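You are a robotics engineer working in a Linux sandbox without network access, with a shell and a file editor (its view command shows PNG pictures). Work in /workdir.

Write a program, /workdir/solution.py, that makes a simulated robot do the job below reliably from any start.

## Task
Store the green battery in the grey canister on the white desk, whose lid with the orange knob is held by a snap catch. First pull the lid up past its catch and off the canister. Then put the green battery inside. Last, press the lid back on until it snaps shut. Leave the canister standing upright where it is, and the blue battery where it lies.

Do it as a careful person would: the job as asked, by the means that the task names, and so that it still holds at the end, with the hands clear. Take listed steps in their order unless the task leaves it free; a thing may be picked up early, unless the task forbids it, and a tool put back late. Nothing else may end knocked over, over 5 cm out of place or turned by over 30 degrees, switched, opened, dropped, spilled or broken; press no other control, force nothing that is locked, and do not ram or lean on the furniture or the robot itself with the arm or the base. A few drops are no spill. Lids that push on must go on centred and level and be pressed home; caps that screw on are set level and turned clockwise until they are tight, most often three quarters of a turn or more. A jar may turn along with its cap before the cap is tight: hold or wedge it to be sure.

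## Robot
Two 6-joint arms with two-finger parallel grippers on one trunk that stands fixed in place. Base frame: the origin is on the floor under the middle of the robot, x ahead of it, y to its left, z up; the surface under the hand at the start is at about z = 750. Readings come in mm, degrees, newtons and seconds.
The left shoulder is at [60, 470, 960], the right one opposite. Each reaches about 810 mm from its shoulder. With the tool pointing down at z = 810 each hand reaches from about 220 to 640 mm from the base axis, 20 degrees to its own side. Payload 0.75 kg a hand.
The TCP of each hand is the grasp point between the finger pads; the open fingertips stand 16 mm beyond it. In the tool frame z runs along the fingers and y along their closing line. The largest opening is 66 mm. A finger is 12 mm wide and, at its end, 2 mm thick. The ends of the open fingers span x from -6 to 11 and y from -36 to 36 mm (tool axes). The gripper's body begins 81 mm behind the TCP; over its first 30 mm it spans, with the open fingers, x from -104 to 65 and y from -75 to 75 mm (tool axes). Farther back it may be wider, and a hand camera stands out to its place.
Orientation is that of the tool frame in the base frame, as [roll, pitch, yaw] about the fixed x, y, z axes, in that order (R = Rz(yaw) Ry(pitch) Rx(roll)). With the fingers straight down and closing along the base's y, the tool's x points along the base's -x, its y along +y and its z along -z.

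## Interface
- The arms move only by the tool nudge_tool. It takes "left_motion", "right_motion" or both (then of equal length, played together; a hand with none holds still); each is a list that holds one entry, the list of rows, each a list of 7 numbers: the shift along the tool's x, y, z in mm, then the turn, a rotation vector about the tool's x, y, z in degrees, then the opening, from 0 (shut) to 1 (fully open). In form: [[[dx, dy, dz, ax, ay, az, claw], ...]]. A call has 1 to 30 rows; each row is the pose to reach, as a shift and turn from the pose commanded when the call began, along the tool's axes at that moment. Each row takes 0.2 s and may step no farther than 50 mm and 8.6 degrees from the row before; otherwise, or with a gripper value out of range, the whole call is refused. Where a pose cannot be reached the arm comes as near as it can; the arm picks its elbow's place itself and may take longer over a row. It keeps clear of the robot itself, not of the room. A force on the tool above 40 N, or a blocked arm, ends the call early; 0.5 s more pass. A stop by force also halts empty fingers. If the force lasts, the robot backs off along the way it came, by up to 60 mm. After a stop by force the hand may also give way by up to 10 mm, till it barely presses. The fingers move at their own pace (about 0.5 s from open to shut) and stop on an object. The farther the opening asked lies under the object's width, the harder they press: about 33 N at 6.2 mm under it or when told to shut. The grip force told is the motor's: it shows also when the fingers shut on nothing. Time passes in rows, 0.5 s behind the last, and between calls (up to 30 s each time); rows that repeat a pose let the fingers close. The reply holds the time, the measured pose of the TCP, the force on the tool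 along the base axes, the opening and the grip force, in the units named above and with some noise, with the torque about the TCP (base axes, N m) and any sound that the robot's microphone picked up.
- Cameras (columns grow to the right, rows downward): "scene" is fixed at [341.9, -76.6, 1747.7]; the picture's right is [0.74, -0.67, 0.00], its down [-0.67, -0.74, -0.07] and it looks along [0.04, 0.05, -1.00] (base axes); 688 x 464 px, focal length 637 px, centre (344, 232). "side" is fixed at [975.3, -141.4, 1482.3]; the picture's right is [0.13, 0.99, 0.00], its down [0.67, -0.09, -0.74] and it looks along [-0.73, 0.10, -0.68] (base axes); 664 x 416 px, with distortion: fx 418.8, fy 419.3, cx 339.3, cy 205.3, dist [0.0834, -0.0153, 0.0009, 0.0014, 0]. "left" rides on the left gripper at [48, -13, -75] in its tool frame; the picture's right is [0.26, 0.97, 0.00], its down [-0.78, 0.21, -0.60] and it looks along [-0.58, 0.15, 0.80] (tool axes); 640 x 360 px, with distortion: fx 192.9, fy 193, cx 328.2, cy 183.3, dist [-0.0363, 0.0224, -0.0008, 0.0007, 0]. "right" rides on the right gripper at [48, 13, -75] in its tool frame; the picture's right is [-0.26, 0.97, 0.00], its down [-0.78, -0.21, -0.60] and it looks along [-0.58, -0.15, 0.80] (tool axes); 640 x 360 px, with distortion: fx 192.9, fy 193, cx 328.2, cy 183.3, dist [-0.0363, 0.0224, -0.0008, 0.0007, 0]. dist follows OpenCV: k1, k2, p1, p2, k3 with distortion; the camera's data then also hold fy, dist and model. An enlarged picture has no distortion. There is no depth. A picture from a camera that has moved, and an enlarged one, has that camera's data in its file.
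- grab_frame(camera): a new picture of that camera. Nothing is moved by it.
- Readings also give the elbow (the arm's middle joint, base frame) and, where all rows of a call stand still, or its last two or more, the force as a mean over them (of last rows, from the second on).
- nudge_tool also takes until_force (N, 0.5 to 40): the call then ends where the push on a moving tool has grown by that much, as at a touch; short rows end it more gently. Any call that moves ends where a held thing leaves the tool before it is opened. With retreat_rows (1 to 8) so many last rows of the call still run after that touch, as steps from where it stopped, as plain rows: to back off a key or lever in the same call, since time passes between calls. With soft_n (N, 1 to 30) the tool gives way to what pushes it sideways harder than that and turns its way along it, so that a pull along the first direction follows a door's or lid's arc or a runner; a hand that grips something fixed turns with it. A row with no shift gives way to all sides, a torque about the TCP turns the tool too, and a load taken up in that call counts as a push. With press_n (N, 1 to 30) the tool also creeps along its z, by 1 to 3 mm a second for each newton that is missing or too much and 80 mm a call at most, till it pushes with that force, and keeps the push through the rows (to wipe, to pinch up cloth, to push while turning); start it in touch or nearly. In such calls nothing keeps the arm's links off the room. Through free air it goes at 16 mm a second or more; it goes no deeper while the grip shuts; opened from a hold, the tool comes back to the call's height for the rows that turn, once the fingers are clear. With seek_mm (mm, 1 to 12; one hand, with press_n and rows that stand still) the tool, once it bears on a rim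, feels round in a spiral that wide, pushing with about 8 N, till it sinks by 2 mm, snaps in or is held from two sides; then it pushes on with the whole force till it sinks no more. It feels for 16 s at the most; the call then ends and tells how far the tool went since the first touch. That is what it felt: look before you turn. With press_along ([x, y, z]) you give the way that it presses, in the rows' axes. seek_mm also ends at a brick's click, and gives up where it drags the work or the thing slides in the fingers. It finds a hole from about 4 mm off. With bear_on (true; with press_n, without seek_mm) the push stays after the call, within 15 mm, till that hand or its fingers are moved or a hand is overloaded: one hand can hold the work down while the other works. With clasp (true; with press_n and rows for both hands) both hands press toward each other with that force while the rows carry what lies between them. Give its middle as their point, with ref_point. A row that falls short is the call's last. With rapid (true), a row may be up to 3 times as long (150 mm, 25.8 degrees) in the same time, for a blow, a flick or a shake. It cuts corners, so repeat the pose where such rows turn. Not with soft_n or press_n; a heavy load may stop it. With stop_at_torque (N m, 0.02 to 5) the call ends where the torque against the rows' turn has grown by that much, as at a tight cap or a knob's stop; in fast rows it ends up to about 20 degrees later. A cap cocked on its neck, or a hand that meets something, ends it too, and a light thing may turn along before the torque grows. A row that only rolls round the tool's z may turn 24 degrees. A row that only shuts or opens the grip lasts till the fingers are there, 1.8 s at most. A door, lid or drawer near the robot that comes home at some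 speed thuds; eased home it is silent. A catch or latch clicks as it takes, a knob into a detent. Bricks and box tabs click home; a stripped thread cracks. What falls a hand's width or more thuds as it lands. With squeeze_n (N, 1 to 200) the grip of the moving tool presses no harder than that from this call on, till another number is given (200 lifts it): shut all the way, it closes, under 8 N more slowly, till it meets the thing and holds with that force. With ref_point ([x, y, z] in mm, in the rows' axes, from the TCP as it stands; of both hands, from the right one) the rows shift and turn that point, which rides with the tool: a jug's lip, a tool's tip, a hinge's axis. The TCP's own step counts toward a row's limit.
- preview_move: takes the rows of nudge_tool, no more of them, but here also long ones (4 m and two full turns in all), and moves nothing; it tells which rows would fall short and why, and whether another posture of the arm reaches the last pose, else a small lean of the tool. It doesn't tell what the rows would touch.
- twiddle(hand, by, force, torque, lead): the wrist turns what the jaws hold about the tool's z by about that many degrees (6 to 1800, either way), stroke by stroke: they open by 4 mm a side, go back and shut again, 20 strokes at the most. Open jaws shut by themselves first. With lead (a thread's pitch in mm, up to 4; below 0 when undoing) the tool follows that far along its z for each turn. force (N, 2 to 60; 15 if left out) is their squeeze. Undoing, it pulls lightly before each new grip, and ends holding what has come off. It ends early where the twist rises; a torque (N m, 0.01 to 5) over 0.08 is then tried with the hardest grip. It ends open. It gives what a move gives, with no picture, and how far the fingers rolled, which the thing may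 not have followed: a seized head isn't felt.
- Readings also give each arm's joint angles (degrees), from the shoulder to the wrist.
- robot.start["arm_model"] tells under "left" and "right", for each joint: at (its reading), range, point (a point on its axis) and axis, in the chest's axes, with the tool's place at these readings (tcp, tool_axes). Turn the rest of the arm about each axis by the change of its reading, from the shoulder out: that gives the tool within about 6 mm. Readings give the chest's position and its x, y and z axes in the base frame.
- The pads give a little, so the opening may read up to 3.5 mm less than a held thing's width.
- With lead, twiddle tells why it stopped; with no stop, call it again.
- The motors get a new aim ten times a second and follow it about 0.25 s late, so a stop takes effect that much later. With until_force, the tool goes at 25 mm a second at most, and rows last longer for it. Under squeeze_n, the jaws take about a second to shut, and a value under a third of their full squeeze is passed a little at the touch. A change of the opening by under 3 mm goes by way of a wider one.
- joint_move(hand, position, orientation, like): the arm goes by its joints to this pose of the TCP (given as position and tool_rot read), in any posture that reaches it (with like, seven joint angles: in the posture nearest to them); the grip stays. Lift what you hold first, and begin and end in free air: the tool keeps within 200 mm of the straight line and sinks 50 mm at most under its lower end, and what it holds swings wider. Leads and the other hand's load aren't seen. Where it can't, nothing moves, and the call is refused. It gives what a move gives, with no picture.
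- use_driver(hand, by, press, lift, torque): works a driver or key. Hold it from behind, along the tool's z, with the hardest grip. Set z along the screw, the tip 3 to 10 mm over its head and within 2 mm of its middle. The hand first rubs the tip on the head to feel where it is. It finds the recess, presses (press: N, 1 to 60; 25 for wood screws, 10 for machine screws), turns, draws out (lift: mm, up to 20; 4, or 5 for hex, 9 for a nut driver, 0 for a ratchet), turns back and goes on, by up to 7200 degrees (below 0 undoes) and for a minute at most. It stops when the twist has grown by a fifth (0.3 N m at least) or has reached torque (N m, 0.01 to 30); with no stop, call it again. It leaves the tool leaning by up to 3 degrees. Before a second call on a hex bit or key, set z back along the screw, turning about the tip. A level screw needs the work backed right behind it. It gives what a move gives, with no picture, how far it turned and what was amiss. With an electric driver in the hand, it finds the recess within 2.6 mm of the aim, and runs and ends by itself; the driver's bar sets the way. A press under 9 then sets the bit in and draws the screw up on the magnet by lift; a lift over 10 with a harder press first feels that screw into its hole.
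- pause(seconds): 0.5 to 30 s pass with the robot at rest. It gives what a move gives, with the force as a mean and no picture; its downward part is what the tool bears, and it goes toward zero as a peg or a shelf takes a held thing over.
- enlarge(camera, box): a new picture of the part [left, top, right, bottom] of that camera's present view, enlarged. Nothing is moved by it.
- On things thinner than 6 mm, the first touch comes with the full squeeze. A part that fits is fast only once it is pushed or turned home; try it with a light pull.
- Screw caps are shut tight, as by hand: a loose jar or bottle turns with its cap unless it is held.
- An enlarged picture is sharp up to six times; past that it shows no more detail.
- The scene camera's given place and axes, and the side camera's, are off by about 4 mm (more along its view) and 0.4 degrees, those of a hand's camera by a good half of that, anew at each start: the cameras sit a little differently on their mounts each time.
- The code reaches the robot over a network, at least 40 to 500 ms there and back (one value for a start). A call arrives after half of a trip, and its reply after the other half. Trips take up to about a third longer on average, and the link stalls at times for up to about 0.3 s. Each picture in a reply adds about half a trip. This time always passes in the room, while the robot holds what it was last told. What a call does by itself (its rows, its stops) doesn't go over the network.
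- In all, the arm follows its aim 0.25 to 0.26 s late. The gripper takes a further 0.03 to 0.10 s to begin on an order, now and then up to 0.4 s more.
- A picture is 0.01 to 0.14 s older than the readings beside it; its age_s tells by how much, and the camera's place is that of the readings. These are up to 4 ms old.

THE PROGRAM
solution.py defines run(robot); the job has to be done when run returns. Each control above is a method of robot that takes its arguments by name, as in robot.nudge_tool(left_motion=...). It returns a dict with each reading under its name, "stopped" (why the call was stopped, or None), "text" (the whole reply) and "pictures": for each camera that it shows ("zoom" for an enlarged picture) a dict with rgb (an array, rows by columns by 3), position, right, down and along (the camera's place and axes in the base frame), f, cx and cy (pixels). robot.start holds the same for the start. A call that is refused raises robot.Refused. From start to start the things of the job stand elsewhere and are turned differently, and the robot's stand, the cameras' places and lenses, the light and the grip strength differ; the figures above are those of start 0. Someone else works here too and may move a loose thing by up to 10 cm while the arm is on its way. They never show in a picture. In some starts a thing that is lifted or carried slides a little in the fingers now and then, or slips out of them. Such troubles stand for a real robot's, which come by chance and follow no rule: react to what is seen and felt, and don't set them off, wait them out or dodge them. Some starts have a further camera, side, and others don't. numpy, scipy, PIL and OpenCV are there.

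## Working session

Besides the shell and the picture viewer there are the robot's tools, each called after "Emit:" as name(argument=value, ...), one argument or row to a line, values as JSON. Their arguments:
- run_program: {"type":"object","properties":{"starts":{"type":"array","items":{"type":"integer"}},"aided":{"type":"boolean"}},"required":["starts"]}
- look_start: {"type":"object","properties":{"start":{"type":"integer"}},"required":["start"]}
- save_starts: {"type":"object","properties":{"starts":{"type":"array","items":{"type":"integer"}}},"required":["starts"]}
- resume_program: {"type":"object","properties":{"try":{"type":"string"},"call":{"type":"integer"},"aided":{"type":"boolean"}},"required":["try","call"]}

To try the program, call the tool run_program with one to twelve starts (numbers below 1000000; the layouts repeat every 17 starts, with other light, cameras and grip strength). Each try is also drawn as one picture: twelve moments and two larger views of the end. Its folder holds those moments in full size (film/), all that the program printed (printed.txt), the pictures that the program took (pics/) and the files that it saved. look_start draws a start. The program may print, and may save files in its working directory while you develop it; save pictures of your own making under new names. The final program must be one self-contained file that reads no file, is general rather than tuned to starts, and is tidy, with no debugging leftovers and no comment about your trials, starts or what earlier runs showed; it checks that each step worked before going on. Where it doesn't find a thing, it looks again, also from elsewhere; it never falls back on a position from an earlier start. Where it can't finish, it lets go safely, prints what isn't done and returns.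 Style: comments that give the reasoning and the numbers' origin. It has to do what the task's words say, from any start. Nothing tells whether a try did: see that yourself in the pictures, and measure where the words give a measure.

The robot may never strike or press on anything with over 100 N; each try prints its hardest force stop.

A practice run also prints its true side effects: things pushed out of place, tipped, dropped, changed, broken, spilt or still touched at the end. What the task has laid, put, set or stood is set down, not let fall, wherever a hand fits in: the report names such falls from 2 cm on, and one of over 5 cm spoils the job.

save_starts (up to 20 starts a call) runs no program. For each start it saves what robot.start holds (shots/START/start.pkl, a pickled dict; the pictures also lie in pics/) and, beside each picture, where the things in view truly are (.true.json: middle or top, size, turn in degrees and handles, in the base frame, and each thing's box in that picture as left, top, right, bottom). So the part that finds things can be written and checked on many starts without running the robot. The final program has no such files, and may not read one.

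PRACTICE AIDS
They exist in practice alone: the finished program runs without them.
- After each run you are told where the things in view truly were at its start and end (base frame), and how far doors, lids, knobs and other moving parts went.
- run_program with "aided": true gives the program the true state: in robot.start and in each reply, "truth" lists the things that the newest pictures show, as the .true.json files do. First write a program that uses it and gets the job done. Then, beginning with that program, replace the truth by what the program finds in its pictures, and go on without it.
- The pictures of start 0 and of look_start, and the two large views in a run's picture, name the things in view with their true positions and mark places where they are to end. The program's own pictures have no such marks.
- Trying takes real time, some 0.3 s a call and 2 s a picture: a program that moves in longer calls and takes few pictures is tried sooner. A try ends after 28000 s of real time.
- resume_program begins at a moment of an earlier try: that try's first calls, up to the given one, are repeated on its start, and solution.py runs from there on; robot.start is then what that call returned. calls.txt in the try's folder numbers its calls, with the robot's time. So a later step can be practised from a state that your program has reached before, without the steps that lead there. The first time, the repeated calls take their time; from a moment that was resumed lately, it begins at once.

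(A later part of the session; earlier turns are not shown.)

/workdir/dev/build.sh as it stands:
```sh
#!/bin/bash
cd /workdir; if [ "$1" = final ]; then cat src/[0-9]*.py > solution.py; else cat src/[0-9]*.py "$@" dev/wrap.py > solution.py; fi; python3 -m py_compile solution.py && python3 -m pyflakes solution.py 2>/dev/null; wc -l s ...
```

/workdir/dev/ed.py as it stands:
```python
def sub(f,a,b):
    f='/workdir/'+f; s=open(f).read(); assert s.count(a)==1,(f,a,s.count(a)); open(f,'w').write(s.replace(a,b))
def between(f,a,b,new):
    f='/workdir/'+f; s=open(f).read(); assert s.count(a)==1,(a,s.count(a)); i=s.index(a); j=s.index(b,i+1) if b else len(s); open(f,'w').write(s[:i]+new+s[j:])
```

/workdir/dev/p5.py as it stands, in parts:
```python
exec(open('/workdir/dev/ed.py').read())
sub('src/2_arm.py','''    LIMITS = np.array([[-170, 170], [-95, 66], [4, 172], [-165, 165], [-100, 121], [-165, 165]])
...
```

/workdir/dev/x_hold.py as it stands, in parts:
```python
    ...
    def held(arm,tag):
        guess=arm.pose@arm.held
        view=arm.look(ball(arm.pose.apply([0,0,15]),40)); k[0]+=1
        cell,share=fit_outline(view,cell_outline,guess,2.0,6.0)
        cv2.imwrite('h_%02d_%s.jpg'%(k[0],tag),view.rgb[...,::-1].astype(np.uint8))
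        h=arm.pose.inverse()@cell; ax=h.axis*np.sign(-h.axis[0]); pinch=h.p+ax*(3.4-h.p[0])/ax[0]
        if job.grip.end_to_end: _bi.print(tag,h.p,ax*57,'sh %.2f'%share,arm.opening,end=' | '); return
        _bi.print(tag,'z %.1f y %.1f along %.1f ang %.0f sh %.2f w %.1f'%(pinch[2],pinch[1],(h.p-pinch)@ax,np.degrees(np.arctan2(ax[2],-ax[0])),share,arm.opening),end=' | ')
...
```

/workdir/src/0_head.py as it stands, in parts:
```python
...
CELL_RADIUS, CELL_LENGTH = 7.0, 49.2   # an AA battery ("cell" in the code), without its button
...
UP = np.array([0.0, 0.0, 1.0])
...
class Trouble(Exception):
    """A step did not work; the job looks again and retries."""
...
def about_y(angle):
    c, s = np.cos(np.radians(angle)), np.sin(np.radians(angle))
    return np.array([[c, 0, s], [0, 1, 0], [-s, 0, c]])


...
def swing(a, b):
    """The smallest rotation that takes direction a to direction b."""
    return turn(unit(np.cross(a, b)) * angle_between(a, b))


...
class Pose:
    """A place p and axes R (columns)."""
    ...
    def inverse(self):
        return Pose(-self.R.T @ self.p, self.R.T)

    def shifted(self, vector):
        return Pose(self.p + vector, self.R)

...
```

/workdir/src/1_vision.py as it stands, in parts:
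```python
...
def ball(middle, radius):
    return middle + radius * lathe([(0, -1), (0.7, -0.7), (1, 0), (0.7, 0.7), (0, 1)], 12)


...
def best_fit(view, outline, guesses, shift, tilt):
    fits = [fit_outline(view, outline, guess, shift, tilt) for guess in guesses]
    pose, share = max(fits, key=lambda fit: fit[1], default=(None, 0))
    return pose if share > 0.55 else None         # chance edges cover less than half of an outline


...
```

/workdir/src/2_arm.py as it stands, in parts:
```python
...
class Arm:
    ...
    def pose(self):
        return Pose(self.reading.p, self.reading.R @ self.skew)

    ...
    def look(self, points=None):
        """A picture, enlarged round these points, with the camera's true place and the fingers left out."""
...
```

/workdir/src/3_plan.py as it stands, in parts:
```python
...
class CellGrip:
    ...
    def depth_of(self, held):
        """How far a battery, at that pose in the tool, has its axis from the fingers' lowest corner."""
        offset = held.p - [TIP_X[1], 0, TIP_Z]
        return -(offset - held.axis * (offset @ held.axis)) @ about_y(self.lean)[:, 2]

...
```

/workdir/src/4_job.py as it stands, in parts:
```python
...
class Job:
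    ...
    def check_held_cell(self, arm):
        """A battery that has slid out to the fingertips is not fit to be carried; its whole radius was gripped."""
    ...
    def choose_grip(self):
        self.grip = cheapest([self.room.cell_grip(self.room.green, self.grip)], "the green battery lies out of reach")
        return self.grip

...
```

```bash
cd /workdir; cat src/4_job.py
```

```text
# ---------------------------------------------------------------- the job

NEAR = 35.0       # cameras and arms differ by less; a thing found farther off has been moved


def need(found, what):
    if found is None:
        raise Trouble(f"the hand camera does not show {what}")
    return found


def lid_hull(lid, margin):
    return lid.apply(lathe([(LID_RADIUS + margin, 0), (LID_RADIUS + margin, 18)], 32))


class Job:
    """The steps of the job.  Each starts with empty hands and a fresh look, so each can be begun again."""

    def __init__(self, robot):
        self.robot = robot
        self.sounds = []
        self.arms = [Arm(robot, side, self.sounds) for side in ("left", "right")]
        self.cameras = [Camera(robot, name) for name in ("scene", "side") if name in robot.start["pictures"]]
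        self.room = Room(self.arms)
        self.lid_arm = self.spot = None   # which arm lays the lid aside, and where
        self.grip = None                  # the grip on the battery
        for arm in self.arms:
            arm.resync()

    # Getting about and finding things

    def travel(self, arm, goal):
        if arm.slack(goal) < LEAST_SLACK:
            raise Trouble(f"the {arm.side} arm does not reach {np.round(goal.p)}")
        self.park(self.room.other(arm))
        arm.sweep(self.room.way(arm, arm.solve(goal)))

    def park(self, *arms):
        for arm in arms:
            if np.abs(arm.aim - arm.rest).max() > 3:
                arm.claw = 1.0
                arm.sweep(self.room.way(arm, arm.rest))

    def lookout(self, arm, base=55, pitch=97):
        """Bring the hand's camera to a place 400 mm over the desk."""
        self.park(self.room.other(arm))
        arm.claw = 1.0
        arm.sweep(self.room.way(arm, arm.signs * [base, 0.0, 85, 0, pitch, 0]))
        return arm

    def search(self, what, finder):
        """Try the fixed cameras, then the hands': near and far, inward and ahead."""
        lookouts = (self.lookout(arm, *view) for arm in self.arms for view in ((55, 97), (55, 65), (15, 65), (15, 97)))
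        for eye in itertools.chain(self.cameras, lookouts):
            found = finder(eye)
            if found:
                return found
        raise Trouble(f"no camera shows {what}")

    def spot_lid(self, eye):
        """Only its size in an enlarged picture tells whether the lid is on the canister or on the desk."""
        heights = [RIM_Z - SKIRT] if self.room.can is None else [RIM_Z - SKIRT, DESK_Z]
        views = (eye.look(lid_hull(guess, 30)) for guess in find_knobs(eye.look(), heights))
        return next(filter(None, (find_lid(view, heights, 5.0, 5.0) for view in views)), None)

    def spot_rim(self, eye):
        rim = Pose(self.room.can)
        for span in (130, 20):                        # things get moved by up to 100 mm
            near = at_height(rim.p, RIM_Z)
            view = eye.look(near + lathe([(RIM_RADIUS + span, 0)], 16))
            view.hide(lid_hull(self.room.lid, 6))     # it is as round as the rim
            rim = find_rim(view, near, span, 3.0)
            if not rim:
                break
        return rim

    def spot_cell(self, eye):
        """The green battery if it shows on the desk; notes the blue one too."""
        room, view = self.room, eye.look()
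        room.blue = find_cell(view, "blue", room.can) or room.blue
        cell = find_cell(view, "green", room.green.p if room.green else room.can)
        return cell if cell and CAN_RADIUS < length((cell.p - room.can)[:2]) < 600 else None

    def survey(self):
        """Park the arms and find the lid and the canister anew; tell whether the lid lies on it."""
        room = self.room
        self.park(*self.arms)
        lid = self.search("the lid", self.spot_lid).p
        covered = lid[2] > DESK_Z + CAN_HEIGHT / 2
        room.lid = Pose(at_height(lid, RIM_Z - SKIRT if covered else DESK_Z))     # a far camera misjudges heights
        room.can = at_height(lid if covered else self.search("the canister", self.spot_rim).p, RIM_Z)
        return covered

    def see_lid(self, arm, guess, shift, tilt):
        view = arm.look(lid_hull(guess, 3 * shift))
        lid = best_fit(view, lid_outline, [guess], shift, tilt) or find_lid(view, [guess.p[2]], 5.0, 8.0)
        return need(lid, "the lid")

    def see_rim(self, arm, span, tilt):
        view = arm.look(self.room.can + lathe([(RIM_RADIUS + span, 0)], 16))
        if arm.cargo == "lid":
            view.hide(lid_hull(arm.pose @ arm.held, 2))
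        return need(find_rim(view, self.room.can, span, tilt), "the canister's rim")

    def see_cell(self, arm, margin, tilt):
        view = arm.look(ball(self.room.green.p, CELL_LENGTH / 2 + margin))
        cell = need(fit_cell(view, self.room.green, tilt), "the green battery")
        return arm.level(cell, unit(at_height(cell.axis, 0)))

    def measure_rim(self, arm, over):
        """Go to the pose `over(rim)` and measure from there where the rim is and how the hand is tilted."""
        room = self.room
        for _ in range(3):
            expected = room.can
            self.travel(arm, over(expected))
            room.can = need(self.spot_rim(arm), "the canister's rim").p
            room.can = arm.level(self.see_rim(arm, 12, 4.0), UP).p
            if length(room.can - expected) < NEAR:
                arm.slide(over(room.can))
                room.can = arm.level(self.see_rim(arm, 8, 2.0), UP).p
                return
        raise Trouble("the canister does not stay in one place")

    # The lid

    def take_lid(self, arm, lean):
        def over(height):
            return knob_grip(arm, room.lid.p + UP * height, lean)

        room, expected = self.room, self.room.lid.p
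        self.travel(arm, over(50))
        arm.calibrate()
        room.lid = arm.level(need(self.spot_lid(arm), "the lid"), UP)
        if length(room.lid.p - expected) > NEAR:
            raise Trouble("the lid has been moved")
        arm.claw = 44 / OPEN
        arm.slide(over(20))
        room.lid = arm.level(self.see_lid(arm, room.lid, 3.0, 2.0), UP)
        arm.slide(over(0), 5)
        arm.settle(over(0), KNOB_GRIP, (1.0, 1.2), 4)
        arm.take("lid", room.lid, (15, 24))
        room.lid = None
        self.check_held_lid(arm)

    def check_held_lid(self, arm):
        """The knob may have slid or turned in the fingers."""
        lid = self.see_lid(arm, arm.pose @ arm.held, 3.0, 4.0)
        arm.held = arm.pose.inverse() @ lid
        return lid

    def check_canister(self, arm):
        """See, with the lid in hand, that the canister stands open where it stood.

        The lid hides the rim; from 50 mm to the side that has more desk under it,
        a third of it shows.  A leaning hand's camera looks farther ahead, so that
        one also keeps back, by a millimetre a degree.
        """
        room = self.room
        ahead, side, _ = about_z(heading(room.can - arm.shoulder)).T
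        side = max(side, -side, key=lambda way: sum(room.desk.room_at(room.can + way * far) for far in (90, 130, 170)))
        self.carry_lid(arm, room.can + side * 50 - ahead * min(angle_between(arm.held.axis, -UP), 28))
        if length(self.see_rim(arm, 16, 0.001).p - room.can) > 9:         # the hand's twist accounts for 5 mm
            raise Trouble("the canister has moved")

    def carry_lid(self, arm, goal):
        """Take the lid up to 32 mm over the rim and across to over `goal`, level: if it slips out, it lands flat."""
        for place in (arm.pose.apply(arm.held.p), goal):
            arm.slide(carrying_lid(arm, at_height(place, self.room.can[2] + 32)), 14)
            self.check_held_lid(arm)

    def lay_lid_aside(self, arm):
        self.carry_lid(arm, self.spot)
        arm.slide(carrying_lid(arm, self.spot + UP * 35), 14)
        self.room.lid = arm.set_down(carrying_lid(arm, self.spot), 44)
        arm.slide(arm.pose.shifted(UP * 45))

    def pull_lid(self, arm):
        self.take_lid(arm, lid_lean(arm, [self.room.can, self.spot]))
        self.room.can = arm.pose.apply(arm.held.p) + UP * SKIRT
        arm.slide(arm.pose.shifted(UP * 30), 3)       # straight up, so that the canister is not tipped
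        self.check_canister(arm)
        self.lay_lid_aside(arm)

    def take_lid_off(self):
        room = self.room
        if self.survey():
            room.green = self.search("the green battery", self.spot_cell)
            self.park(*self.arms)
            room.desk = Desk(self.cameras[0].look(), self.lookout(room.nearer_arm()).look(), [room.can, room.green.p])
            self.lid_arm, self.spot = room.lid_spot()
            self.pull_lid(self.lid_arm)

    def seat_lid(self, arm):
        """Hook the lid's near edge over the rim, then level it and lower it.

        It has less than a millimetre of play on the rim, which is finer than the
        arm can place it.  Its hooked edge centres it from 3 mm off.
        """
        rim = self.room.can
        ahead = unit(at_height(rim - arm.shoulder, 0))

        def at(beyond, dip, tilt):
            """Its middle that far beyond the rim's, its near edge that far under the rim."""
            sine, cosine = np.sin(np.radians(tilt)), np.cos(np.radians(tilt))
            return carrying_lid(arm, rim + ahead * beyond + UP * (RIM_RADIUS * sine - dip), UP * cosine - ahead * sine)

        arm.slide(at(-24, -10, 10), 5)
        self.check_held_lid(arm)
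        arm.slide(at(-11, 5.5, 10), 3)                # a third of its edge now hangs round the rim
        arm.settle(at(-11, 5.5, 10), arm.held.p, (2.0, 1.2), 3)
        for station in ((2, 5.5, 10), (2.5, 8, 6), (3, 8, 2), (1.5, 10, 0), (0.5, 14, 0), (0.5, 17, 0)):
            if not self.latched:
                arm.slide(at(*station), 1.5)
        lid = self.check_held_lid(arm)
        # With one side of its edge on the rim it would tilt by 6 degrees or more and stay 4 mm up.
        if not self.latched and (rim[2] - lid.p[2] < SKIRT - 4 or angle_between(lid.axis, UP) > 4):
            raise Trouble("the lid does not go on")
        self.room.can = at_height(lid.p, rim[2])

    def press_lid(self, arm):
        """Press the seated lid home; tell whether the catch has taken.

        The lightest pull on the knob undoes the catch, so the fingers let go
        first and press with their tips on either side of it.  The joints give
        by about a millimetre a newton: the last step presses with some 20 N.
        """
        seated = carrying_lid(arm, self.room.can - UP * SKIRT)
        arm.release(32)
        for depth in range(6, 27, 4):
            arm.slide(seated.shifted(-UP * depth), 3)
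            if depth >= 14 and self.latched:
                break
        arm.slide(seated.shifted(UP * 40), 5)
        return self.latched

    @property
    def latched(self):
        """The catch snaps as it takes and pops as it gives."""
        sounds = " ".join(self.sounds)
        return sounds.rfind("snap") > sounds.rfind("pop")

    def put_lid_on(self):
        room = self.room
        if self.survey():                             # after a slip or a miss: begin again from the desk
            if self.latched:
                return
            self.pull_lid(self.lid_arm)
        self.spot = at_height(room.lid.p, DESK_Z)
        lean, _, arm = min((lid_lean(arm, [self.spot, room.can]), arm.side, arm) for arm in self.arms)
        self.lid_arm = arm
        # The hand's errors change with its posture, so the rim is measured from the one that will place the lid.
        self.measure_rim(arm, lambda rim: knob_grip(arm, rim + UP * 10, lean))
        skew = arm.skew
        self.take_lid(arm, lean)
        arm.slide(arm.pose.shifted(UP * 40), 5)
        arm.skew = skew
        self.check_canister(arm)
        self.seat_lid(arm)
        if not self.press_lid(arm):
            raise Trouble("the catch does not snap")
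        room.lid = self.see_lid(arm, Pose(room.can - UP * SKIRT), 4.0, 2.0)

    # The battery

    def reach_cell(self):
        """Get over the battery, planning anew with each look until the plan holds."""
        room, self.grip = self.room, None
        for _ in range(5):
            expected, planned = room.green.p, self.choose_grip()
            arm, above = planned.arm, planned.at(expected + UP * 40)
            arm.claw = 1.0 if room.gap(arm, above, OPEN) > 20 else planned.opening / OPEN
            self.travel(arm, above)
            arm.calibrate()
            room.green = need(find_cell(arm.look(), "green", expected), "the green battery")
            room.green = self.see_cell(arm, 20, 6.0)
            if self.choose_grip().unlike(planned) < 25 and length(room.green.p - expected) < NEAR:
                return self.grip
        raise Trouble("the green battery does not stay in one place")

    def take_cell(self):
        room = self.room
        try:
            grip = self.reach_cell()
            arm = grip.arm
            arm.claw = grip.opening / OPEN
            arm.slide(grip.at(room.green.p + UP * 18), 6)
            arm.settle(grip.at(room.green.p + UP * 18), grip.middle, (2, 3), 2)
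            room.green = self.see_cell(arm, 8, 2.0)
            arm.touch_down(grip.at(room.green.p), grip.middle, 5)
            arm.take("battery", room.green, (10.5, grip.opening - 9))
        except Trouble:
            room.missed += [self.grip] if self.grip else []
            raise
        arm.slide(grip.at(room.green.p + UP * 40), 6)
        self.check_held_cell(arm)
        return arm

    def check_held_cell(self, arm):
        """A battery that has slid out to the fingertips is not fit to be carried; its whole radius was gripped."""
        grip = self.grip
        along = np.array([0.0, 1.0, 0.0]) if grip.end_to_end else about_y(grip.lean)[:, 0]
        straight = arm.pose @ Pose(grip.middle, swing(UP, along * np.sign(along @ arm.held.axis)))
        cell = best_fit(arm.look(ball(straight.p, 40)), cell_outline, [straight, straight.shifted(-UP * 5)], 2.0, 6.0)
        if cell:
            arm.held = arm.pose.inverse() @ cell
            if grip.depth_of(arm.held) < CELL_RADIUS / 2:
                raise Trouble("the battery has slid in the fingers")

    def choose_grip(self):
        self.grip = cheapest([self.room.cell_grip(self.room.green, self.grip)], "the green battery lies out of reach")
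        return self.grip

    def lay_cell_down(self, arm, goal):
        self.travel(arm, goal.shifted(UP * 40))
        self.room.green = arm.set_down(goal, self.grip.opening)
        arm.slide(goal.shifted(UP * 40))

    def over_canister(self, arm):
        """Get over the mouth, high enough for a battery that hangs straight down."""
        self.measure_rim(arm, lambda rim: plunge(arm, rim, -75))

    def cell_inside(self, arm):
        view = arm.look(self.room.can + lathe([(RIM_RADIUS + 10, 0)], 16))
        patches = find_patches(view, "green", FLOOR_Z, (12, 56), (4, 24))
        return any(length((place - self.room.can)[:2]) < RIM_RADIUS for place, _ in patches)

    def lower_cell_in(self, arm):
        room = self.room
        widest = np.array([0.0, 0.0, -50.0])          # of the fingers, which leave the mouth 5 mm all round
        self.over_canister(arm)
        arm.slide(plunge(arm, room.can, -10))
        room.can = self.see_rim(arm, 10, 0.001).p
        arm.slide(plunge(arm, room.can, 20), 6)
        arm.settle(plunge(arm, room.can, 20), widest, (1.0, 2), 3)
        arm.slide(plunge(arm, room.can, DEEPEST), 5)
        arm.settle(plunge(arm, room.can, DEEPEST), widest, (1.5, 1.5), 2)
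        if arm.pose.p[2] > plunge(arm, room.can, DEEPEST).p[2] + 6:
            raise Trouble("the fingers do not get down into the canister")
        arm.release(18)                               # any wider and they would touch the wall
        self.withdraw(arm)

    def store_cell(self):
        room = self.room
        for relays in range(3):
            if self.survey():
                raise Trouble("the lid lies on the canister again")
            loose = next(filter(None, map(self.spot_cell, self.cameras)), None)
            if not loose:                             # it may have slipped out over the canister
                arm = room.nearer_arm()
                self.over_canister(arm)
                if self.cell_inside(arm):
                    return
            room.green = loose or self.search("the green battery", self.spot_cell)
            arm = self.take_cell()
            better = room.cell_spot(self.grip) if relays < 2 and room.fall(self.grip) > LONGEST_FALL else None
            if not better:
                break
            self.lay_cell_down(arm, better)
        self.lower_cell_in(arm)
        if not self.cell_inside(arm):
            raise Trouble("the green battery does not show in the canister")

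    # After trouble

    def withdraw(self, arm):
        """Draw the hand straight up out of the canister, or off what it is over."""
        can = self.room.can
        if can is not None and length((arm.pose.p - can)[:2]) < CAN_RADIUS and arm.pose.p[2] < can[2] + TIP_Z:
            middle = at_height(arm.pose.p - arm.pose.axis * (can[2] - arm.pose.p[2]), can[2])
            arm.slide(plunge(arm, middle, 10), 6)
            arm.slide(plunge(arm, middle, -70), 12)
        elif arm.pose.p[2] < RIM_Z + 90:
            raised = [arm.pose.shifted(UP * height) for height in (45, 30, 15, 0)]
            arm.slide(next((pose for pose in raised if arm.slack(pose) > LEAST_SLACK), arm.pose), 5)

    def free_hands(self):
        """Set down what is held, and get the fingers clear of everything."""
        for arm in self.arms:
            if not arm.cargo and not arm.claw and arm.opening > 3:    # shut on something, but amiss
                arm.grip(min(arm.opening + 10, OPEN))
            self.withdraw(arm)
            if arm.cargo == "lid":
                self.lay_lid_aside(arm)
            elif arm.cargo:
                self.lay_cell_down(arm, self.grip.at(self.room.green.p))


def run(robot):
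    job = Job(robot)
    steps = [(job.take_lid_off, "the lid is not off the canister"),
             (job.store_cell, "the green battery is not in the canister"),
             (job.put_lid_on, "the lid is not snapped back on"),
             (lambda: job.park(*job.arms), "the hands are not parked")]

    def attempt(step, times, troubled=False):
        for _ in range(times):
            try:
                if troubled:
                    job.free_hands()
                step()
                return True
            except (Trouble, robot.Refused) as trouble:
                print(f"Trouble: {trouble}.")
                troubled = True
        return False

    for done, (step, _) in enumerate(steps):
        if not attempt(step, 8):
            attempt(steps[-1][0], 3, troubled=True)
            print("Not done: " + "; ".join(words for _, words in steps[done:max(done + 1, 3)]) + ".")
            return
    print("Done: the green battery is in the canister and the lid has snapped shut.")
```

```bash
cd /workdir; cat dev/ed.py; cat dev/wrap.py; cat dev/tr.sh
```

```text
def sub(f,a,b):
    f='/workdir/'+f; s=open(f).read(); assert s.count(a)==1,(f,a,s.count(a)); open(f,'w').write(s.replace(a,b))
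def between(f,a,b,new):
    f='/workdir/'+f; s=open(f).read(); assert s.count(a)==1,(a,s.count(a)); i=s.index(a); j=s.index(b,i+1) if b else len(s); open(f,'w').write(s[:i]+new+s[j:])
# ======== development wrapper
import pickle as _pk, os as _os
np.set_printoptions(suppress=True,precision=1,linewidth=170)
import builtins as _bi
_OUT=open('trace.txt','w')
def print(*a,**k):
    _bi.print(*a,file=_OUT,flush=True); t=' '.join(map(str,a))
    if t.startswith(('Trouble','Done','Not done')) or 'REFUSED' in t: _bi.print('#%d'%_LOG['n'],t[:200])
    elif "'heard'" in t: _bi.print(t.split()[0],t[t.index("'heard'")+9:][:40],end='; ')
_LOG={'fits':[],'moves':[],'n':0,'truth':None,'t':0}
class _Spy:
    def __init__(s,r): s._r=r; s.start=r.start; s.Refused=r.Refused; _LOG['truth']=r.start.get('truth')
    def __getattr__(s,name):
        def call(**kw):
            _LOG['n']+=1
            try: r=getattr(s._r,name)(**kw)
            except s.Refused as e:
                print('#%d REFUSED'%_LOG['n'],name,e); raise
            if r.get('truth') and r.get('pictures'): _LOG['truth']=r['truth']
            _LOG['t']=r.get('time',_LOG['t'])
            odd={k:v for k,v in r.items() if v and not k.startswith(('left_','right_','chest')) and 'joints allow' not in k and k not in('text','pictures','time','truth','taken','stops so far') and not k.startswith('stopped in')}
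            if odd: print('#%d'%_LOG['n'],name,odd)
            return r
        return call
def _truth():
    return ' | '.join('%s %s t%s y%s'%(o['name'][:3],[int(v) for v in o['centre']],o['tilt'],int(o['yaw'])) for o in (_LOG['truth'] or []) if o['name'][:3] in('can','lid','aa ') and not(o['name'][:2]=='aa' and o['yaw']==-45))
_fit=fit_outline
def fit_outline(view,outline,guess,shift,tilt):
    pose,share=_fit(view,outline,guess,shift,tilt)
    tr=_truth(); print('#%d t%.0f fit %s p'%(_LOG['n'],_LOG['t'],outline.__name__[:-8]),pose.p,'d',pose.p-guess.p,'axis',np.degrees(pose.axis),'share %.2f'%share,tr if tr!=_LOG.get('tr') else ''); _LOG['tr']=tr
    im=np.ascontiguousarray(view.rgb[...,::-1]).astype(np.uint8)
    _LOG['fits'].append(dict(n=_LOG['n'],name=outline.__name__,png=cv2.imencode('.png',im)[1],hid=cv2.imencode('.png',view.hidden)[1],cam=(view.pose.p,view.pose.R),focal=view.focal,centre=view.centre,dist=view.dist,guess=(guess.p,guess.R),pose=(pose.p,pose.R),shift=shift,tilt=tilt,share=share,truth=_LOG['truth']))
    px=view.project(pose.apply(np.concatenate(outline(view,pose))))
    for p,ok in zip(px,view.shows(px)): cv2.circle(im,tuple(np.round((np.clip(p,-99,9999)-.5)*8).astype(int).tolist()),8,(0,0,255) if ok else(255,0,0),-1,cv2.LINE_AA,3)
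    cv2.imwrite('fit_%03d_%02d_%s.jpg'%(_LOG['n'],len(_LOG['fits']),outline.__name__[:3]),im)
    return pose,share
_send=Arm.send
def _send2(s,commands,*a,**k):
    try: return _send(s,commands,*a,**k)
    finally:
        qc=min(s.postures(s.command),key=lambda q:length(q-s.joints))
        _LOG['moves'].append(dict(n=_LOG['n'],t=_LOG['t'],side=s.side,qc=qc,qm=s.joints,aim=s.aim,lead=s.lead.copy(),trim=s.trim.copy(),F=s.force,w=s.opening,p=s.reading.p,pa=s.links(s.aim)[2].p,rows=len(commands)))
Arm.send=_send2
_settle=Arm.settle
def _settle2(s,goal,point,*a,**k):
    n=_LOG['n']; e0=s.pose.apply(point)-goal.apply(point); ok=_settle(s,goal,point,*a,**k)
    print('#%d settle'%_LOG['n'],ok,'rounds',_LOG['n']-n,e0,'->',s.pose.apply(point)-goal.apply(point),turn_vector(s.pose.R@goal.R.T),'q',s.joints.round())
    return ok
Arm.settle=_settle2
_touch=Arm.touch_down
def _touch2(s,goal,*a):
    _touch(s,goal,*a); print('#%d touch'%_LOG['n'],s.pose.p-goal.p,'F',s.force,'lag,Fz',[((m['p']-m['pa'])[2].round(1).item(),m['F'][2].item()) for m in _LOG['moves'][-5:]])
Arm.touch_down=_touch2
_grip=Arm.grip
def _grip2(s,*a,**k):
    _grip(s,*a,**k); print('#%d grip'%_LOG['n'],s.side,a,'->',s.opening)
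Arm.grip=_grip2
def _trace(cls,name,show=None):
    fn=getattr(cls,name)
    def w(s,*a,**k):
        if not show: print('#%d t%.0f >> %s'%(_LOG['n'],_LOG['t'],name),*[getattr(x,'side',x) for x in a if isinstance(x,(Arm,str,np.ndarray))])
        r=fn(s,*a,**k)
        if show: print('#%d t%.0f << %s'%(_LOG['n'],_LOG['t'],name),*show(s,r))
        return r
    setattr(cls,name,w)
for _n in 'take_lid_off store_cell put_lid_on take_lid lay_lid_aside lay_cell_down lower_cell_in free_hands'.split(): _trace(Job,_n)
_trace(Job,'choose_grip',lambda s,g:(g.arm.side,round(g.yaw),g.lean,'fall',np.round(s.room.fall(g)),'slant',g.slant,s.room.green.p,g.arm.solve(g.at(s.room.green.p)).round()))
_trace(CellGrip,'depth_of',lambda s,r:(round(r,1),))
_trace(Job,'seat_lid',lambda s,r:(r,s.room.can))
_trace(Job,'press_lid',lambda s,r:(r,))
_trace(Job,'cell_inside',lambda s,r:(r,))
_trace(Arm,'level',lambda s,r:(r.p,'skew',turn_vector(s.skew)))
_trace(Arm,'set_down',lambda s,r:(r.p,))
_desk=Desk.__init__
def _desk2(s,v,h,places):
    _desk(s,v,h,places); px=v.project(s.points)
    im=np.where(v.shows(px)[...,None],sample(v.rgb,px),0.8*sample(h.rgb,h.project(s.points)))[...,::-1].astype(np.uint8).copy(); im[s.room>0,0]//=2
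    cv2.imwrite('desk.png',im[::-1])
Desk.__init__=_desk2
_trace(Room,'lid_spot',lambda s,r:(r[0].side,r[1],lid_lean(r[0],[s.can,r[1]])))
_run=run
def run(robot):
    try: _run(_Spy(robot))
    finally: _pk.dump(_LOG,open('log.pkl','wb'))
#!/bin/bash
# condensed trace: run first last
awk -v a=$2 -v b=$3 '{n=substr($1,2)+0; if ($1 !~ /^#/) n=last; last=n; if (n>=a && n<=b) print}' /workdir/runs/$1/trace.txt | sed -E 's/ d \[[^]]*\]//' | grep -v "fit \(cell\|lid\|rim\|fingers\).*share [0-9.]* $" | sed -E 's/fit .*share [0-9.]*//; s/\| lid[^|]*//' | cut -c1-175
```

```bash
cd /workdir; cat > dev/p6.py <<'EOF'
import sys; sys.path.insert(0,'/workdir/dev')
from ed import *
f='src/4_job.py'
sub(f,'''        self.grip = None                  # the grip on the battery
''','''        self.grip = None                  # the grip on the battery
        self.regrips = 2                  # so often a battery held too shallowly is laid back and taken anew
''')
sub(f,'''        self.check_held_cell(arm)
        return arm
''','''        if self.regrips and not grip.end_to_end:      # from end to end, the fingers hide too much of it
            self.check_held_cell(arm)
        return arm
''')
between(f,'    def check_held_cell(self, arm):','    def choose_grip(self):','''    def check_held_cell(self, arm):
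        """A battery that has slid half its radius toward the fingertips is not fit to be carried."""
        grip = self.grip
        along = about_y(grip.lean)[:, 0]
        straight = arm.pose @ Pose(grip.middle, swing(UP, along * np.sign(along @ arm.held.axis)))
        cell = best_fit(arm.look(ball(straight.p, 40)), cell_outline, [straight, straight.shifted(-UP * 5)], 2.0, 6.0)
        if cell:
            arm.held = arm.pose.inverse() @ cell
            if grip.depth_of(arm.held) < CELL_RADIUS / 2:
                self.regrips -= 1
                raise Trouble("the battery has slid in the fingers")

''')
EOF
python3 dev/p6.py; dev/build.sh
```

```text
1514 solution.py
```

Emit:
run_program(
  starts=[0,1,2,4,6,9,10,13,15,7330,10494],
  aided=true,
)

```text
start 0: the program ran to its end; ended at 182 s after 124 calls; force stops 0; side effects: none; picture: runs/027_start0/film.png
truly, at the start (base frame, mm): canister middle [433.0, -62.0, 817.0], turned -67.0 degrees; aa battery middle [592.0, -67.0, 757.0], turned -172.0 degrees; lid middle [433.0, -62.0, 893.0], turned -67.0 degrees; aa battery middle [259.0, -290.0, 757.0], turned -45.0 degrees
truly, at the end (base frame, mm): canister middle [435.0, -60.0, 817.0], turned -67.0 degrees; aa battery middle [441.0, -54.0, 761.0], turned -129.0 degrees; aa battery middle [259.0, -290.0, 757.0], turned -45.0 degrees; lid middle [435.0, -60.0, 893.0], turned -67.0 degrees
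truly, parts that move: ctrl key slides from 0 (shut) to 2 (open) mm: -0 at the start, -0 to -0 on the way, -0 at the end
#21 'pop'}; #116 'snap'}; #124 Done: the green battery is in the canister and the lid has snapped shut.

start 1: the program ran to its end; ended at 206 s after 147 calls; force stops 0; side effects: none; picture: runs/027_start1/film.png
truly, at the start (base frame, mm): canister middle [294.0, -88.0, 817.0], turned 63.0 degrees; aa battery middle [521.0, 36.0, 757.0], turned -81.0 degrees; lid middle [294.0, -88.0, 893.0], turned 63.0 degrees; aa battery middle [231.0, -192.0, 757.0], turned -45.0 degrees
truly, at the end (base frame, mm): canister middle [294.0, -87.0, 817.0], turned 61.0 degrees; aa battery middle [293.0, -86.0, 761.0], turned -120.0 degrees; lid middle [294.0, -87.0, 893.0], turned 65.0 degrees; aa battery middle [231.0, -192.0, 757.0], turned -45.0 degrees
#21 'pop'}; #104 Trouble: the right arm's move ended early: the lid slipped out of the fingers.
#139 'snap'}; #147 Done: the green battery is in the canister and the lid has snapped shut.

start 2: the program ran to its end; ended at 206 s after 130 calls; force stops 0; side effects: none; picture: runs/027_start2/film.png
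truly, at the start (base frame, mm): canister middle [296.0, -7.0, 817.0], turned -35.0 degrees; aa battery middle [587.0, -41.0, 757.0], turned 15.0 degrees; lid middle [296.0, -7.0, 893.0], turned -35.0 degrees; aa battery middle [246.0, -207.0, 757.0], turned -45.0 degrees
truly, at the end (base frame, mm): canister middle [298.0, -7.0, 817.0], turned -35.0 degrees; aa battery middle [299.0, -6.0, 761.0], turned 62.0 degrees; aa battery middle [246.0, -207.0, 757.0], turned -45.0 degrees; lid middle [298.0, -7.0, 893.0], turned -35.0 degrees
#21 'pop'}; #122 'snap'}; #130 Done: the green battery is in the canister and the lid has snapped shut.

start 4: the program ran to its end; ended at 1073 s after 618 calls; force stops 1, the hardest at 40 N; side effects: none; picture: runs/027_start4/film.png
truly, at the start (base frame, mm): canister middle [383.0, -63.0, 817.0], turned 46.0 degrees; aa battery middle [562.0, 39.0, 757.0], turned -162.0 degrees; lid middle [383.0, -63.0, 893.0], turned 46.0 degrees; aa battery middle [337.0, -165.0, 757.0], turned -45.0 degrees
truly, at the end (base frame, mm): canister middle [386.0, -51.0, 817.0], turned 48.0 degrees; aa battery middle [393.0, -63.0, 761.0], turned -58.0 degrees; lid middle [386.0, -51.0, 893.0], turned 47.0 degrees; aa battery middle [337.0, -165.0, 757.0], turned -45.0 degrees
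#21 'pop'}; #157 Trouble: the fingers do not get down into the canister.
#281 Trouble: the left arm's move ended early: stopped in row 1 (left hand): the force on the tool passed its limit at 40 N (the readings are from after the stop); the commanded pose is now the measured on
#406 Trouble: the fingers do not get down into the canister.
#538 'snap'}; #544 'pop'}; #544 Trouble: the catch does not snap.
#610 'snap'}; #618 Done: the green battery is in the canister and the lid has snapped shut.

start 6: the program ran to its end; ended at 174 s after 125 calls; force stops 0; side effects: none; picture: runs/027_start6/film.png
truly, at the start (base frame, mm): canister middle [469.0, 57.0, 817.0], turned -174.0 degrees; aa battery middle [582.0, 136.0, 757.0], turned 134.0 degrees; lid middle [469.0, 57.0, 893.0], turned -174.0 degrees; aa battery middle [337.0, -166.0, 757.0], turned -45.0 degrees
truly, at the end (base frame, mm): canister middle [471.0, 63.0, 817.0], turned -171.0 degrees; aa battery middle [472.0, 60.0, 761.0], turned 137.0 degrees; aa battery middle [337.0, -166.0, 757.0], turned -45.0 degrees; lid middle [471.0, 63.0, 893.0], turned -173.0 degrees
#22 'pop'}; #116 'snap'}; #125 Done: the green battery is in the canister and the lid has snapped shut.

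start 9: the program ran to its end; ended at 234 s after 131 calls; force stops 0; side effects: none; picture: runs/027_start9/film.png
truly, at the start (base frame, mm): canister middle [315.0, -18.0, 817.0], turned -149.0 degrees; aa battery middle [557.0, 107.0, 757.0], turned -113.0 degrees; lid middle [315.0, -18.0, 893.0], turned -149.0 degrees; aa battery middle [202.0, -163.0, 757.0], turned -45.0 degrees
truly, at the end (base frame, mm): canister middle [317.0, -15.0, 817.0], turned -149.0 degrees; aa battery middle [314.0, -3.0, 761.0], turned -67.0 degrees; aa battery middle [202.0, -163.0, 757.0], turned -45.0 degrees; lid middle [317.0, -15.0, 893.0], turned -149.0 degrees
#24 'pop'}; #123 'snap'}; #131 Done: the green battery is in the canister and the lid has snapped shut.

start 10: the program ran to its end; ended at 163 s after 125 calls; force stops 0; side effects: none; picture: runs/027_start10/film.png
truly, at the start (base frame, mm): canister middle [261.0, -76.0, 817.0], turned -109.0 degrees; aa battery middle [494.0, 74.0, 757.0], turned 52.0 degrees; lid middle [261.0, -76.0, 893.0], turned -109.0 degrees; aa battery middle [211.0, -171.0, 757.0], turned -45.0 degrees
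truly, at the end (base frame, mm): canister middle [269.0, -73.0, 817.0], turned -110.0 degrees; aa battery middle [266.0, -66.0, 761.0], turned 58.0 degrees; lid middle [269.0, -73.0, 893.0], turned -110.0 degrees; aa battery middle [211.0, -171.0, 757.0], turned -45.0 degrees
#23 'pop'}; #117 'snap'}; #125 Done: the green battery is in the canister and the lid has snapped shut.

start 13: the program ran to its end; ended at 168 s after 129 calls; force stops 0; side effects: none; picture: runs/027_start13/film.png
truly, at the start (base frame, mm): canister middle [328.0, -89.0, 817.0], turned 129.0 degrees; aa battery middle [518.0, -49.0, 757.0], turned 111.0 degrees; lid middle [328.0, -89.0, 893.0], turned 129.0 degrees; aa battery middle [328.0, -246.0, 757.0], turned -45.0 degrees
truly, at the end (base frame, mm): canister middle [332.0, -88.0, 817.0], turned 130.0 degrees; aa battery middle [322.0, -100.0, 761.0], turned 58.0 degrees; lid middle [332.0, -88.0, 893.0], turned 129.0 degrees; aa battery middle [328.0, -246.0, 757.0], turned -45.0 degrees
truly, parts that move: ctrl key slides from 0 (shut) to 2 (open) mm: -0 at the start, -0 to -0 on the way, -0 at the end; shift key slides from 0 (shut) to 2 (open) mm: -0 at the start, -0 to -0 on the way, -0 at the end; caps key slides from 0 (shut) to 2 (open) mm: -0 at the start, -0 to -0 on the way, -0 at the end; tab key slides from 0 (shut) to 2 (open) mm: -0 at the start, -0 to -0 on the way, -0 at the end; esc key slides from 0 (shut) to 2 (open) mm: -0 at the start, -0 to -0 on the way, -0 at the end; alt key slides from 0 (shut) to 2 (open) mm: -0 at the start, -0 to -0 on the way, -0 at the end; letter a key slides from 0 (shut) to 2 (open) mm: -0 at the start, -0 to -0 on the way, -0 at the end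; one key slides from 0 (shut) to 2 (open) mm: -0 at the start, -0 to -0 on the way, -0 at the end
#21 'pop'}; #121 'snap'}; #129 Done: the green battery is in the canister and the lid has snapped shut.

start 15: the program ran to its end; ended at 222 s after 168 calls; force stops 0; side effects: none; picture: runs/027_start15/film.png
truly, at the start (base frame, mm): canister middle [327.0, -106.0, 817.0], turned 113.0 degrees; aa battery middle [452.0, -33.0, 757.0], turned -112.0 degrees; lid middle [327.0, -106.0, 893.0], turned 113.0 degrees; aa battery middle [258.0, -244.0, 757.0], turned -45.0 degrees
truly, at the end (base frame, mm): canister middle [330.0, -103.0, 817.0], turned 113.0 degrees; aa battery middle [329.0, -101.0, 761.0], turned 59.0 degrees; lid middle [330.0, -103.0, 893.0], turned 113.0 degrees; aa battery middle [258.0, -244.0, 757.0], turned -45.0 degrees
truly, parts that move: ctrl key slides from 0 (shut) to 2 (open) mm: -0 at the start, -0 to -0 on the way, -0 at the end; shift key slides from 0 (shut) to 2 (open) mm: -0 at the start, -0 to -0 on the way, -0 at the end; caps key slides from 0 (shut) to 2 (open) mm: -0 at the start, -0 to -0 on the way, -0 at the end; alt key slides from 0 (shut) to 2 (open) mm: -0 at the start, -0 to -0 on the way, -0 at the end; tab key slides from 0 (shut) to 2 (open) mm: -0 at the start, -0 to -0 on the way, -0 at the end; letter z key slides from 0 (shut) to 2 (open) mm: -0 at the start, -0 to -0 on the way, -0 at the end; esc key slides from 0 (shut) to 2 (open) mm: -0 at the start, -0 to -0 on the way, -0 at the end; letter a key slides from 0 (shut) to 2 (open) mm: -0 at the start, -0 to -0 on the way, -0 at the end
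#21 'pop'}; #160 'snap'}; #168 Done: the green battery is in the canister and the lid has snapped shut.

start 7330: the program ran to its end; ended at 169 s after 122 calls; force stops 0; side effects: none; picture: runs/027_start7330/film.png
truly, at the start (base frame, mm): canister middle [236.0, 65.0, 817.0], turned -177.0 degrees; aa battery middle [308.0, 289.0, 757.0], turned 76.0 degrees
truly, at the end (base frame, mm): canister middle [236.0, 65.0, 817.0], turned -177.0 degrees; aa battery middle [233.0, 76.0, 761.0], turned 111.0 degrees; lid middle [236.0, 65.0, 893.0], turned -177.0 degrees
truly, parts that move: ctrl key slides from 0 (shut) to 2 (open) mm: -0 at the start, -0 to -0 on the way, -0 at the end; esc key slides from 0 (shut) to 2 (open) mm: -0 at the start, -0 to -0 on the way, -0 at the end; caps key slides from 0 (shut) to 2 (open) mm: -0 at the start, -0 to -0 on the way, -0 at the end; tab key slides from 0 (shut) to 2 (open) mm: -0 at the start, -0 to -0 on the way, -0 at the end; shift key slides from 0 (shut) to 2 (open) mm: -0 at the start, -0 to -0 on the way, -0 at the end; one key slides from 0 (shut) to 2 (open) mm: -0 at the start, -0 to -0 on the way, -0 at the end; letter q key slides from 0 (shut) to 2 (open) mm: -0 at the start, -0 to -0 on the way, -0 at the end; letter a key slides from 0 (shut) to 2 (open) mm: -0 at the start, -0 to -0 on the way, -0 at the end
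#23 'pop'}; #114 'snap'}; #122 Done: the green battery is in the canister and the lid has snapped shut.

start 10494: the program ran to its end; ended at 182 s after 124 calls; force stops 0; side effects: none; picture: runs/027_start10494/film.png
truly, at the start (base frame, mm): canister middle [327.0, -132.0, 817.0], turned 21.0 degrees; aa battery middle [531.0, -57.0, 757.0], turned -14.0 degrees; lid middle [327.0, -132.0, 893.0], turned 21.0 degrees; aa battery middle [353.0, -313.0, 757.0], turned -45.0 degrees
truly, at the end (base frame, mm): canister middle [331.0, -127.0, 817.0], turned 22.0 degrees; aa battery middle [334.0, -123.0, 761.0], turned 53.0 degrees; lid middle [331.0, -127.0, 893.0], turned 22.0 degrees; aa battery middle [353.0, -313.0, 757.0], turned -45.0 degrees
truly, parts that move: ctrl key slides from 0 (shut) to 2 (open) mm: -0 at the start, -0 to -0 on the way, -0 at the end; shift key slides from 0 (shut) to 2 (open) mm: -0 at the start, -0 to -0 on the way, -0 at the end; caps key slides from 0 (shut) to 2 (open) mm: -0 at the start, -0 to -0 on the way, -0 at the end; tab key slides from 0 (shut) to 2 (open) mm: -0 at the start, -0 to -0 on the way, -0 at the end; esc key slides from 0 (shut) to 2 (open) mm: -0 at the start, -0 to -0 on the way, -0 at the end; alt key slides from 0 (shut) to 2 (open) mm: -0 at the start, -0 to -0 on the way, -0 at the end; one key slides from 0 (shut) to 2 (open) mm: -0 at the start, -0 to -0 on the way, -0 at the end; letter a key slides from 0 (shut) to 2 (open) mm: -0 at the start, -0 to -0 on the way, -0 at the end
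#21 'pop'}; #116 'snap'}; #124 Done: the green battery is in the canister and the lid has snapped shut.
```

```bash
cd /workdir; dev/tr.sh 027_start4 35 175; cat dev/mv.py
```

```text
#35 settle False rounds 3 [-0.5  0.8 -1.4] -> [-1.5 -1.1 -0.9] [-0.1  0.8  0.1] q [ 27.  21. 115.   7.  49.  -8.]
#43 touch [2.1 1.  1.9] F [-4.8 -1.9 -1.9] lag,Fz [(2.1, 6.1), (2.2, 5.2), (3.9, 9.7), (4.8, 12.5), (7.0, 18.1)]
#44 grip right (44,) -> 44.5
#44 t68 << set_down [ 368.7 -292.4  752.1]
#45 t70 >> store_cell
#49 t75  can [381, -64, 817] t0 y46 | aa  [562, 39, 757] t0 y-162 
#52 t75 << choose_grip left -73 40 fall inf slant 90 [562.6  32.7 757. ] [-34.  61.  56. -41.  38.  66.]
#57 t90 << level [563.7  41.5 755.2] skew [-3.5 -0.3  3. ]
#57 t90 << choose_grip left -77 44 fall inf slant 90 [563.7  41.5 755.2] [-31.  63.  53. -50.  45.  75.]
#59 settle True rounds 1 [-0.8 -2.   1.8] -> [ 1.4 -0.2  2.1] [-0.2 -0.5 -0.1] q [-31.  61.  54. -49.  46.  74.]
#60 t96 << level [560.9  37.5 753. ] skew [-1.4 -0.4  1. ]
#64 settle False rounds 3 [2.1 1.1 2.3] -> [-0.7  0.1 -1.3] [0.2 0.1 0.1] q [-32.  61.  56. -50.  41.  77.]
#68 touch [ 1.4 -1.4  2.3] F [-13.6   6.8   0.2] lag,Fz [(-2.4, 5.5), (-1.3, 6.0), (2.5, 7.1), (4.9, 8.4), (7.3, 10.9)]
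#69 grip left (0,) -> 49.1
#70 t112 >> lay_cell_down left
#74 settle True rounds 1 [ 0.4 -0.4  2.1] -> [-0.  -1.   0.5] [-0.4 -0.1 -0.1] q [ -43.   57.   63.   51.   56. -102.]
#82 touch [ 2.6 -2.3  3. ] F [ 10.2 -10.9  -2.7] lag,Fz [(-1.7, 6.8), (0.3, 7.1), (2.9, 10.8), (5.5, 10.9), (8.0, 12.8)]
#83 grip left (63,) -> 63.0
#83 t138 << set_down [584.2 157.3 757.8]
#89 t150  can [381, -64, 817] t0 y46 | aa  [589, 162, 757] t74 y-58 
#92 t150 << choose_grip left 32 40 fall inf slant 90 [595.2 153.1 757. ] [-42.  63.  50.  44.  61. -95.]
#97 t164 << level [588.8 162.8 761.6] skew [-2.4 -0.5  1.8]
#97 t164 << choose_grip left 29 40 fall inf slant 90 [588.8 162.8 761.6] [-41.  58.  61.  47.  54. -97.]
#99 settle True rounds 1 [-2.3 -0.3 -4.6] -> [-0.3  0.5 -0.4] [0.3 0.1 0.2] q [-41.  56.  61.  46.  55. -96.]
#100 t170 << level [591.7 162.8 757. ] skew [ 0.2 -0.7 -0.4]
#103 settle True rounds 2 [1.3 1.  4.4] -> [ 0.7 -0.5  0.9] [-0.2 -0.1 -0.2] q [-41.  60.  56.  45.  58. -92.]
#107 touch [ 0.7 -1.9  1.6] F [-11.9  11.9   1.4] lag,Fz [(2.2, 4.0), (0.9, 4.4), (1.8, 6.0), (4.2, 10.7), (6.6, 12.2)]
#108 grip left (0,) -> 49.2
#109 t184 >> lay_cell_down left
#111 settle True rounds 0 [0.3 0.4 0.2] -> [0.3 0.4 0.2] [-0.1  0.2  0.3] q [-37.  58.  57.  42.  45. -74.]
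#119 touch [ 2.8 -1.1  2.4] F [-8.6  6.4  1.5] lag,Fz [(0.6, 6.7), (0.2, 5.9), (2.5, 7.5), (5.0, 8.2), (7.5, 8.8)]
#120 grip left (63,) -> 62.8
#120 t203 << set_down [634.  163.8 758.2]
#126 t214  can [381, -64, 817] t0 y46 | aa  [630, 160, 757] t47 y-78 
#129 t214 << choose_grip left 13 40 fall inf slant 90 [635.6 151.9 757. ] [-38.  63.  51.  42.  47. -74.]
#134 t228 << level [633.  160.7 757.1] skew [ 0.8 -0.7 -0.8]
#134 t228 << choose_grip left 12 40 fall inf slant 90 [633.  160.7 757.1] [-37.  61.  55.  43.  46. -75.]
#136 settle True rounds 1 [ 0.2 -1.4  3.3] -> [-0.   0.   0.2] [-0.5 -0.3 -0.1] q [-37.  59.  56.  43.  46. -74.]
#137 t234 << level [632.6 160.5 757.2] skew [ 0.4 -0.7 -0.6]
#140 settle True rounds 2 [-0.5  1.8 -0.9] -> [ 0.   0.2 -0.4] [-0.2  0.1 -0.1] q [-37.  60.  55.  43.  45. -75.]
#144 touch [ 2.1 -1.   0.8] F [ 5.5 -4.  -1.7] lag,Fz [(-1.8, 5.2), (-0.4, 5.6), (1.8, 4.7), (3.3, 5.5), (5.8, 7.9)]
#145 grip left (0,) -> 48.8
#146 t248 >> lower_cell_in left
#148 t254  can [381, -64, 817] t0 y46 | aa  [364, -37, 940] t55 y-149 
#150 t254 << level [382.4 -63.2 880.3] skew [ 1.1 -1.2 -0.9]
#152 t258  can [381, -64, 817] t0 y46 | aa  [364, -35, 938] t57 y-149 
#152 t258 << level [382.8 -62.8 880.9] skew [ 0.9 -1.1 -0.8]
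#154 t261  can [381, -64, 817] t0 y46 | aa  [378, -59, 882] t63 y-149 
#156 settle True rounds 1 [-0.8  1.4  2.2] -> [ 0.3 -0.2 -0.3] [-0.1 -0.1  0.2] q [-59.  55.  41.   1.  69.  -0.]
#157 settle False rounds 0 [ 3.5 -4.1 25.1] -> [ 3.5 -4.1 25.1] [-2.4 -1.4 -0. ] q [-59.  63.  26.   1.  78.   0.]
Trouble: the fingers do not get down into the canister.
#157 t267 >> free_hands
#159 t272 >> lay_cell_down left
#161 settle True rounds 0 [0.1 0.1 1.1] -> [0.1 0.1 1.1] [0.1 0.4 0.3] q [-37.  60.  54.  41.  48. -72.]
#168 touch [ 4.2 -2.9  8.6] F [-10.6   8.3   0. ] lag,Fz [(1.6, 6.1), (3.8, 8.4), (6.3, 9.1), (8.8, 5.5), (11.1, 8.6)]
#169 grip left (63,) -> 62.8
#169 t290 << set_down [635.2 158.9 764.8]
#170 t292 >> store_cell
#175 t302  can [383, -67, 817] t0 y47 | aa  [634, 156, 757] t39 y-78 
import pickle,sys,numpy as np
np.set_printoptions(suppress=True,precision=1,linewidth=170)
L=pickle.load(open(f'/workdir/runs/{sys.argv[1]}/log.pkl','rb'))
for m in L['moves']:
    if int(sys.argv[2])<=m['n']<=int(sys.argv[3]): print(m['n'],m['side'][0],m['rows'],'p',m['p'],'p-aim',m['p']-m['pa'],'F',m['F'],'w',m['w'],'trim',m['trim'][:3].round(2),'q',m['qm'].round())
```

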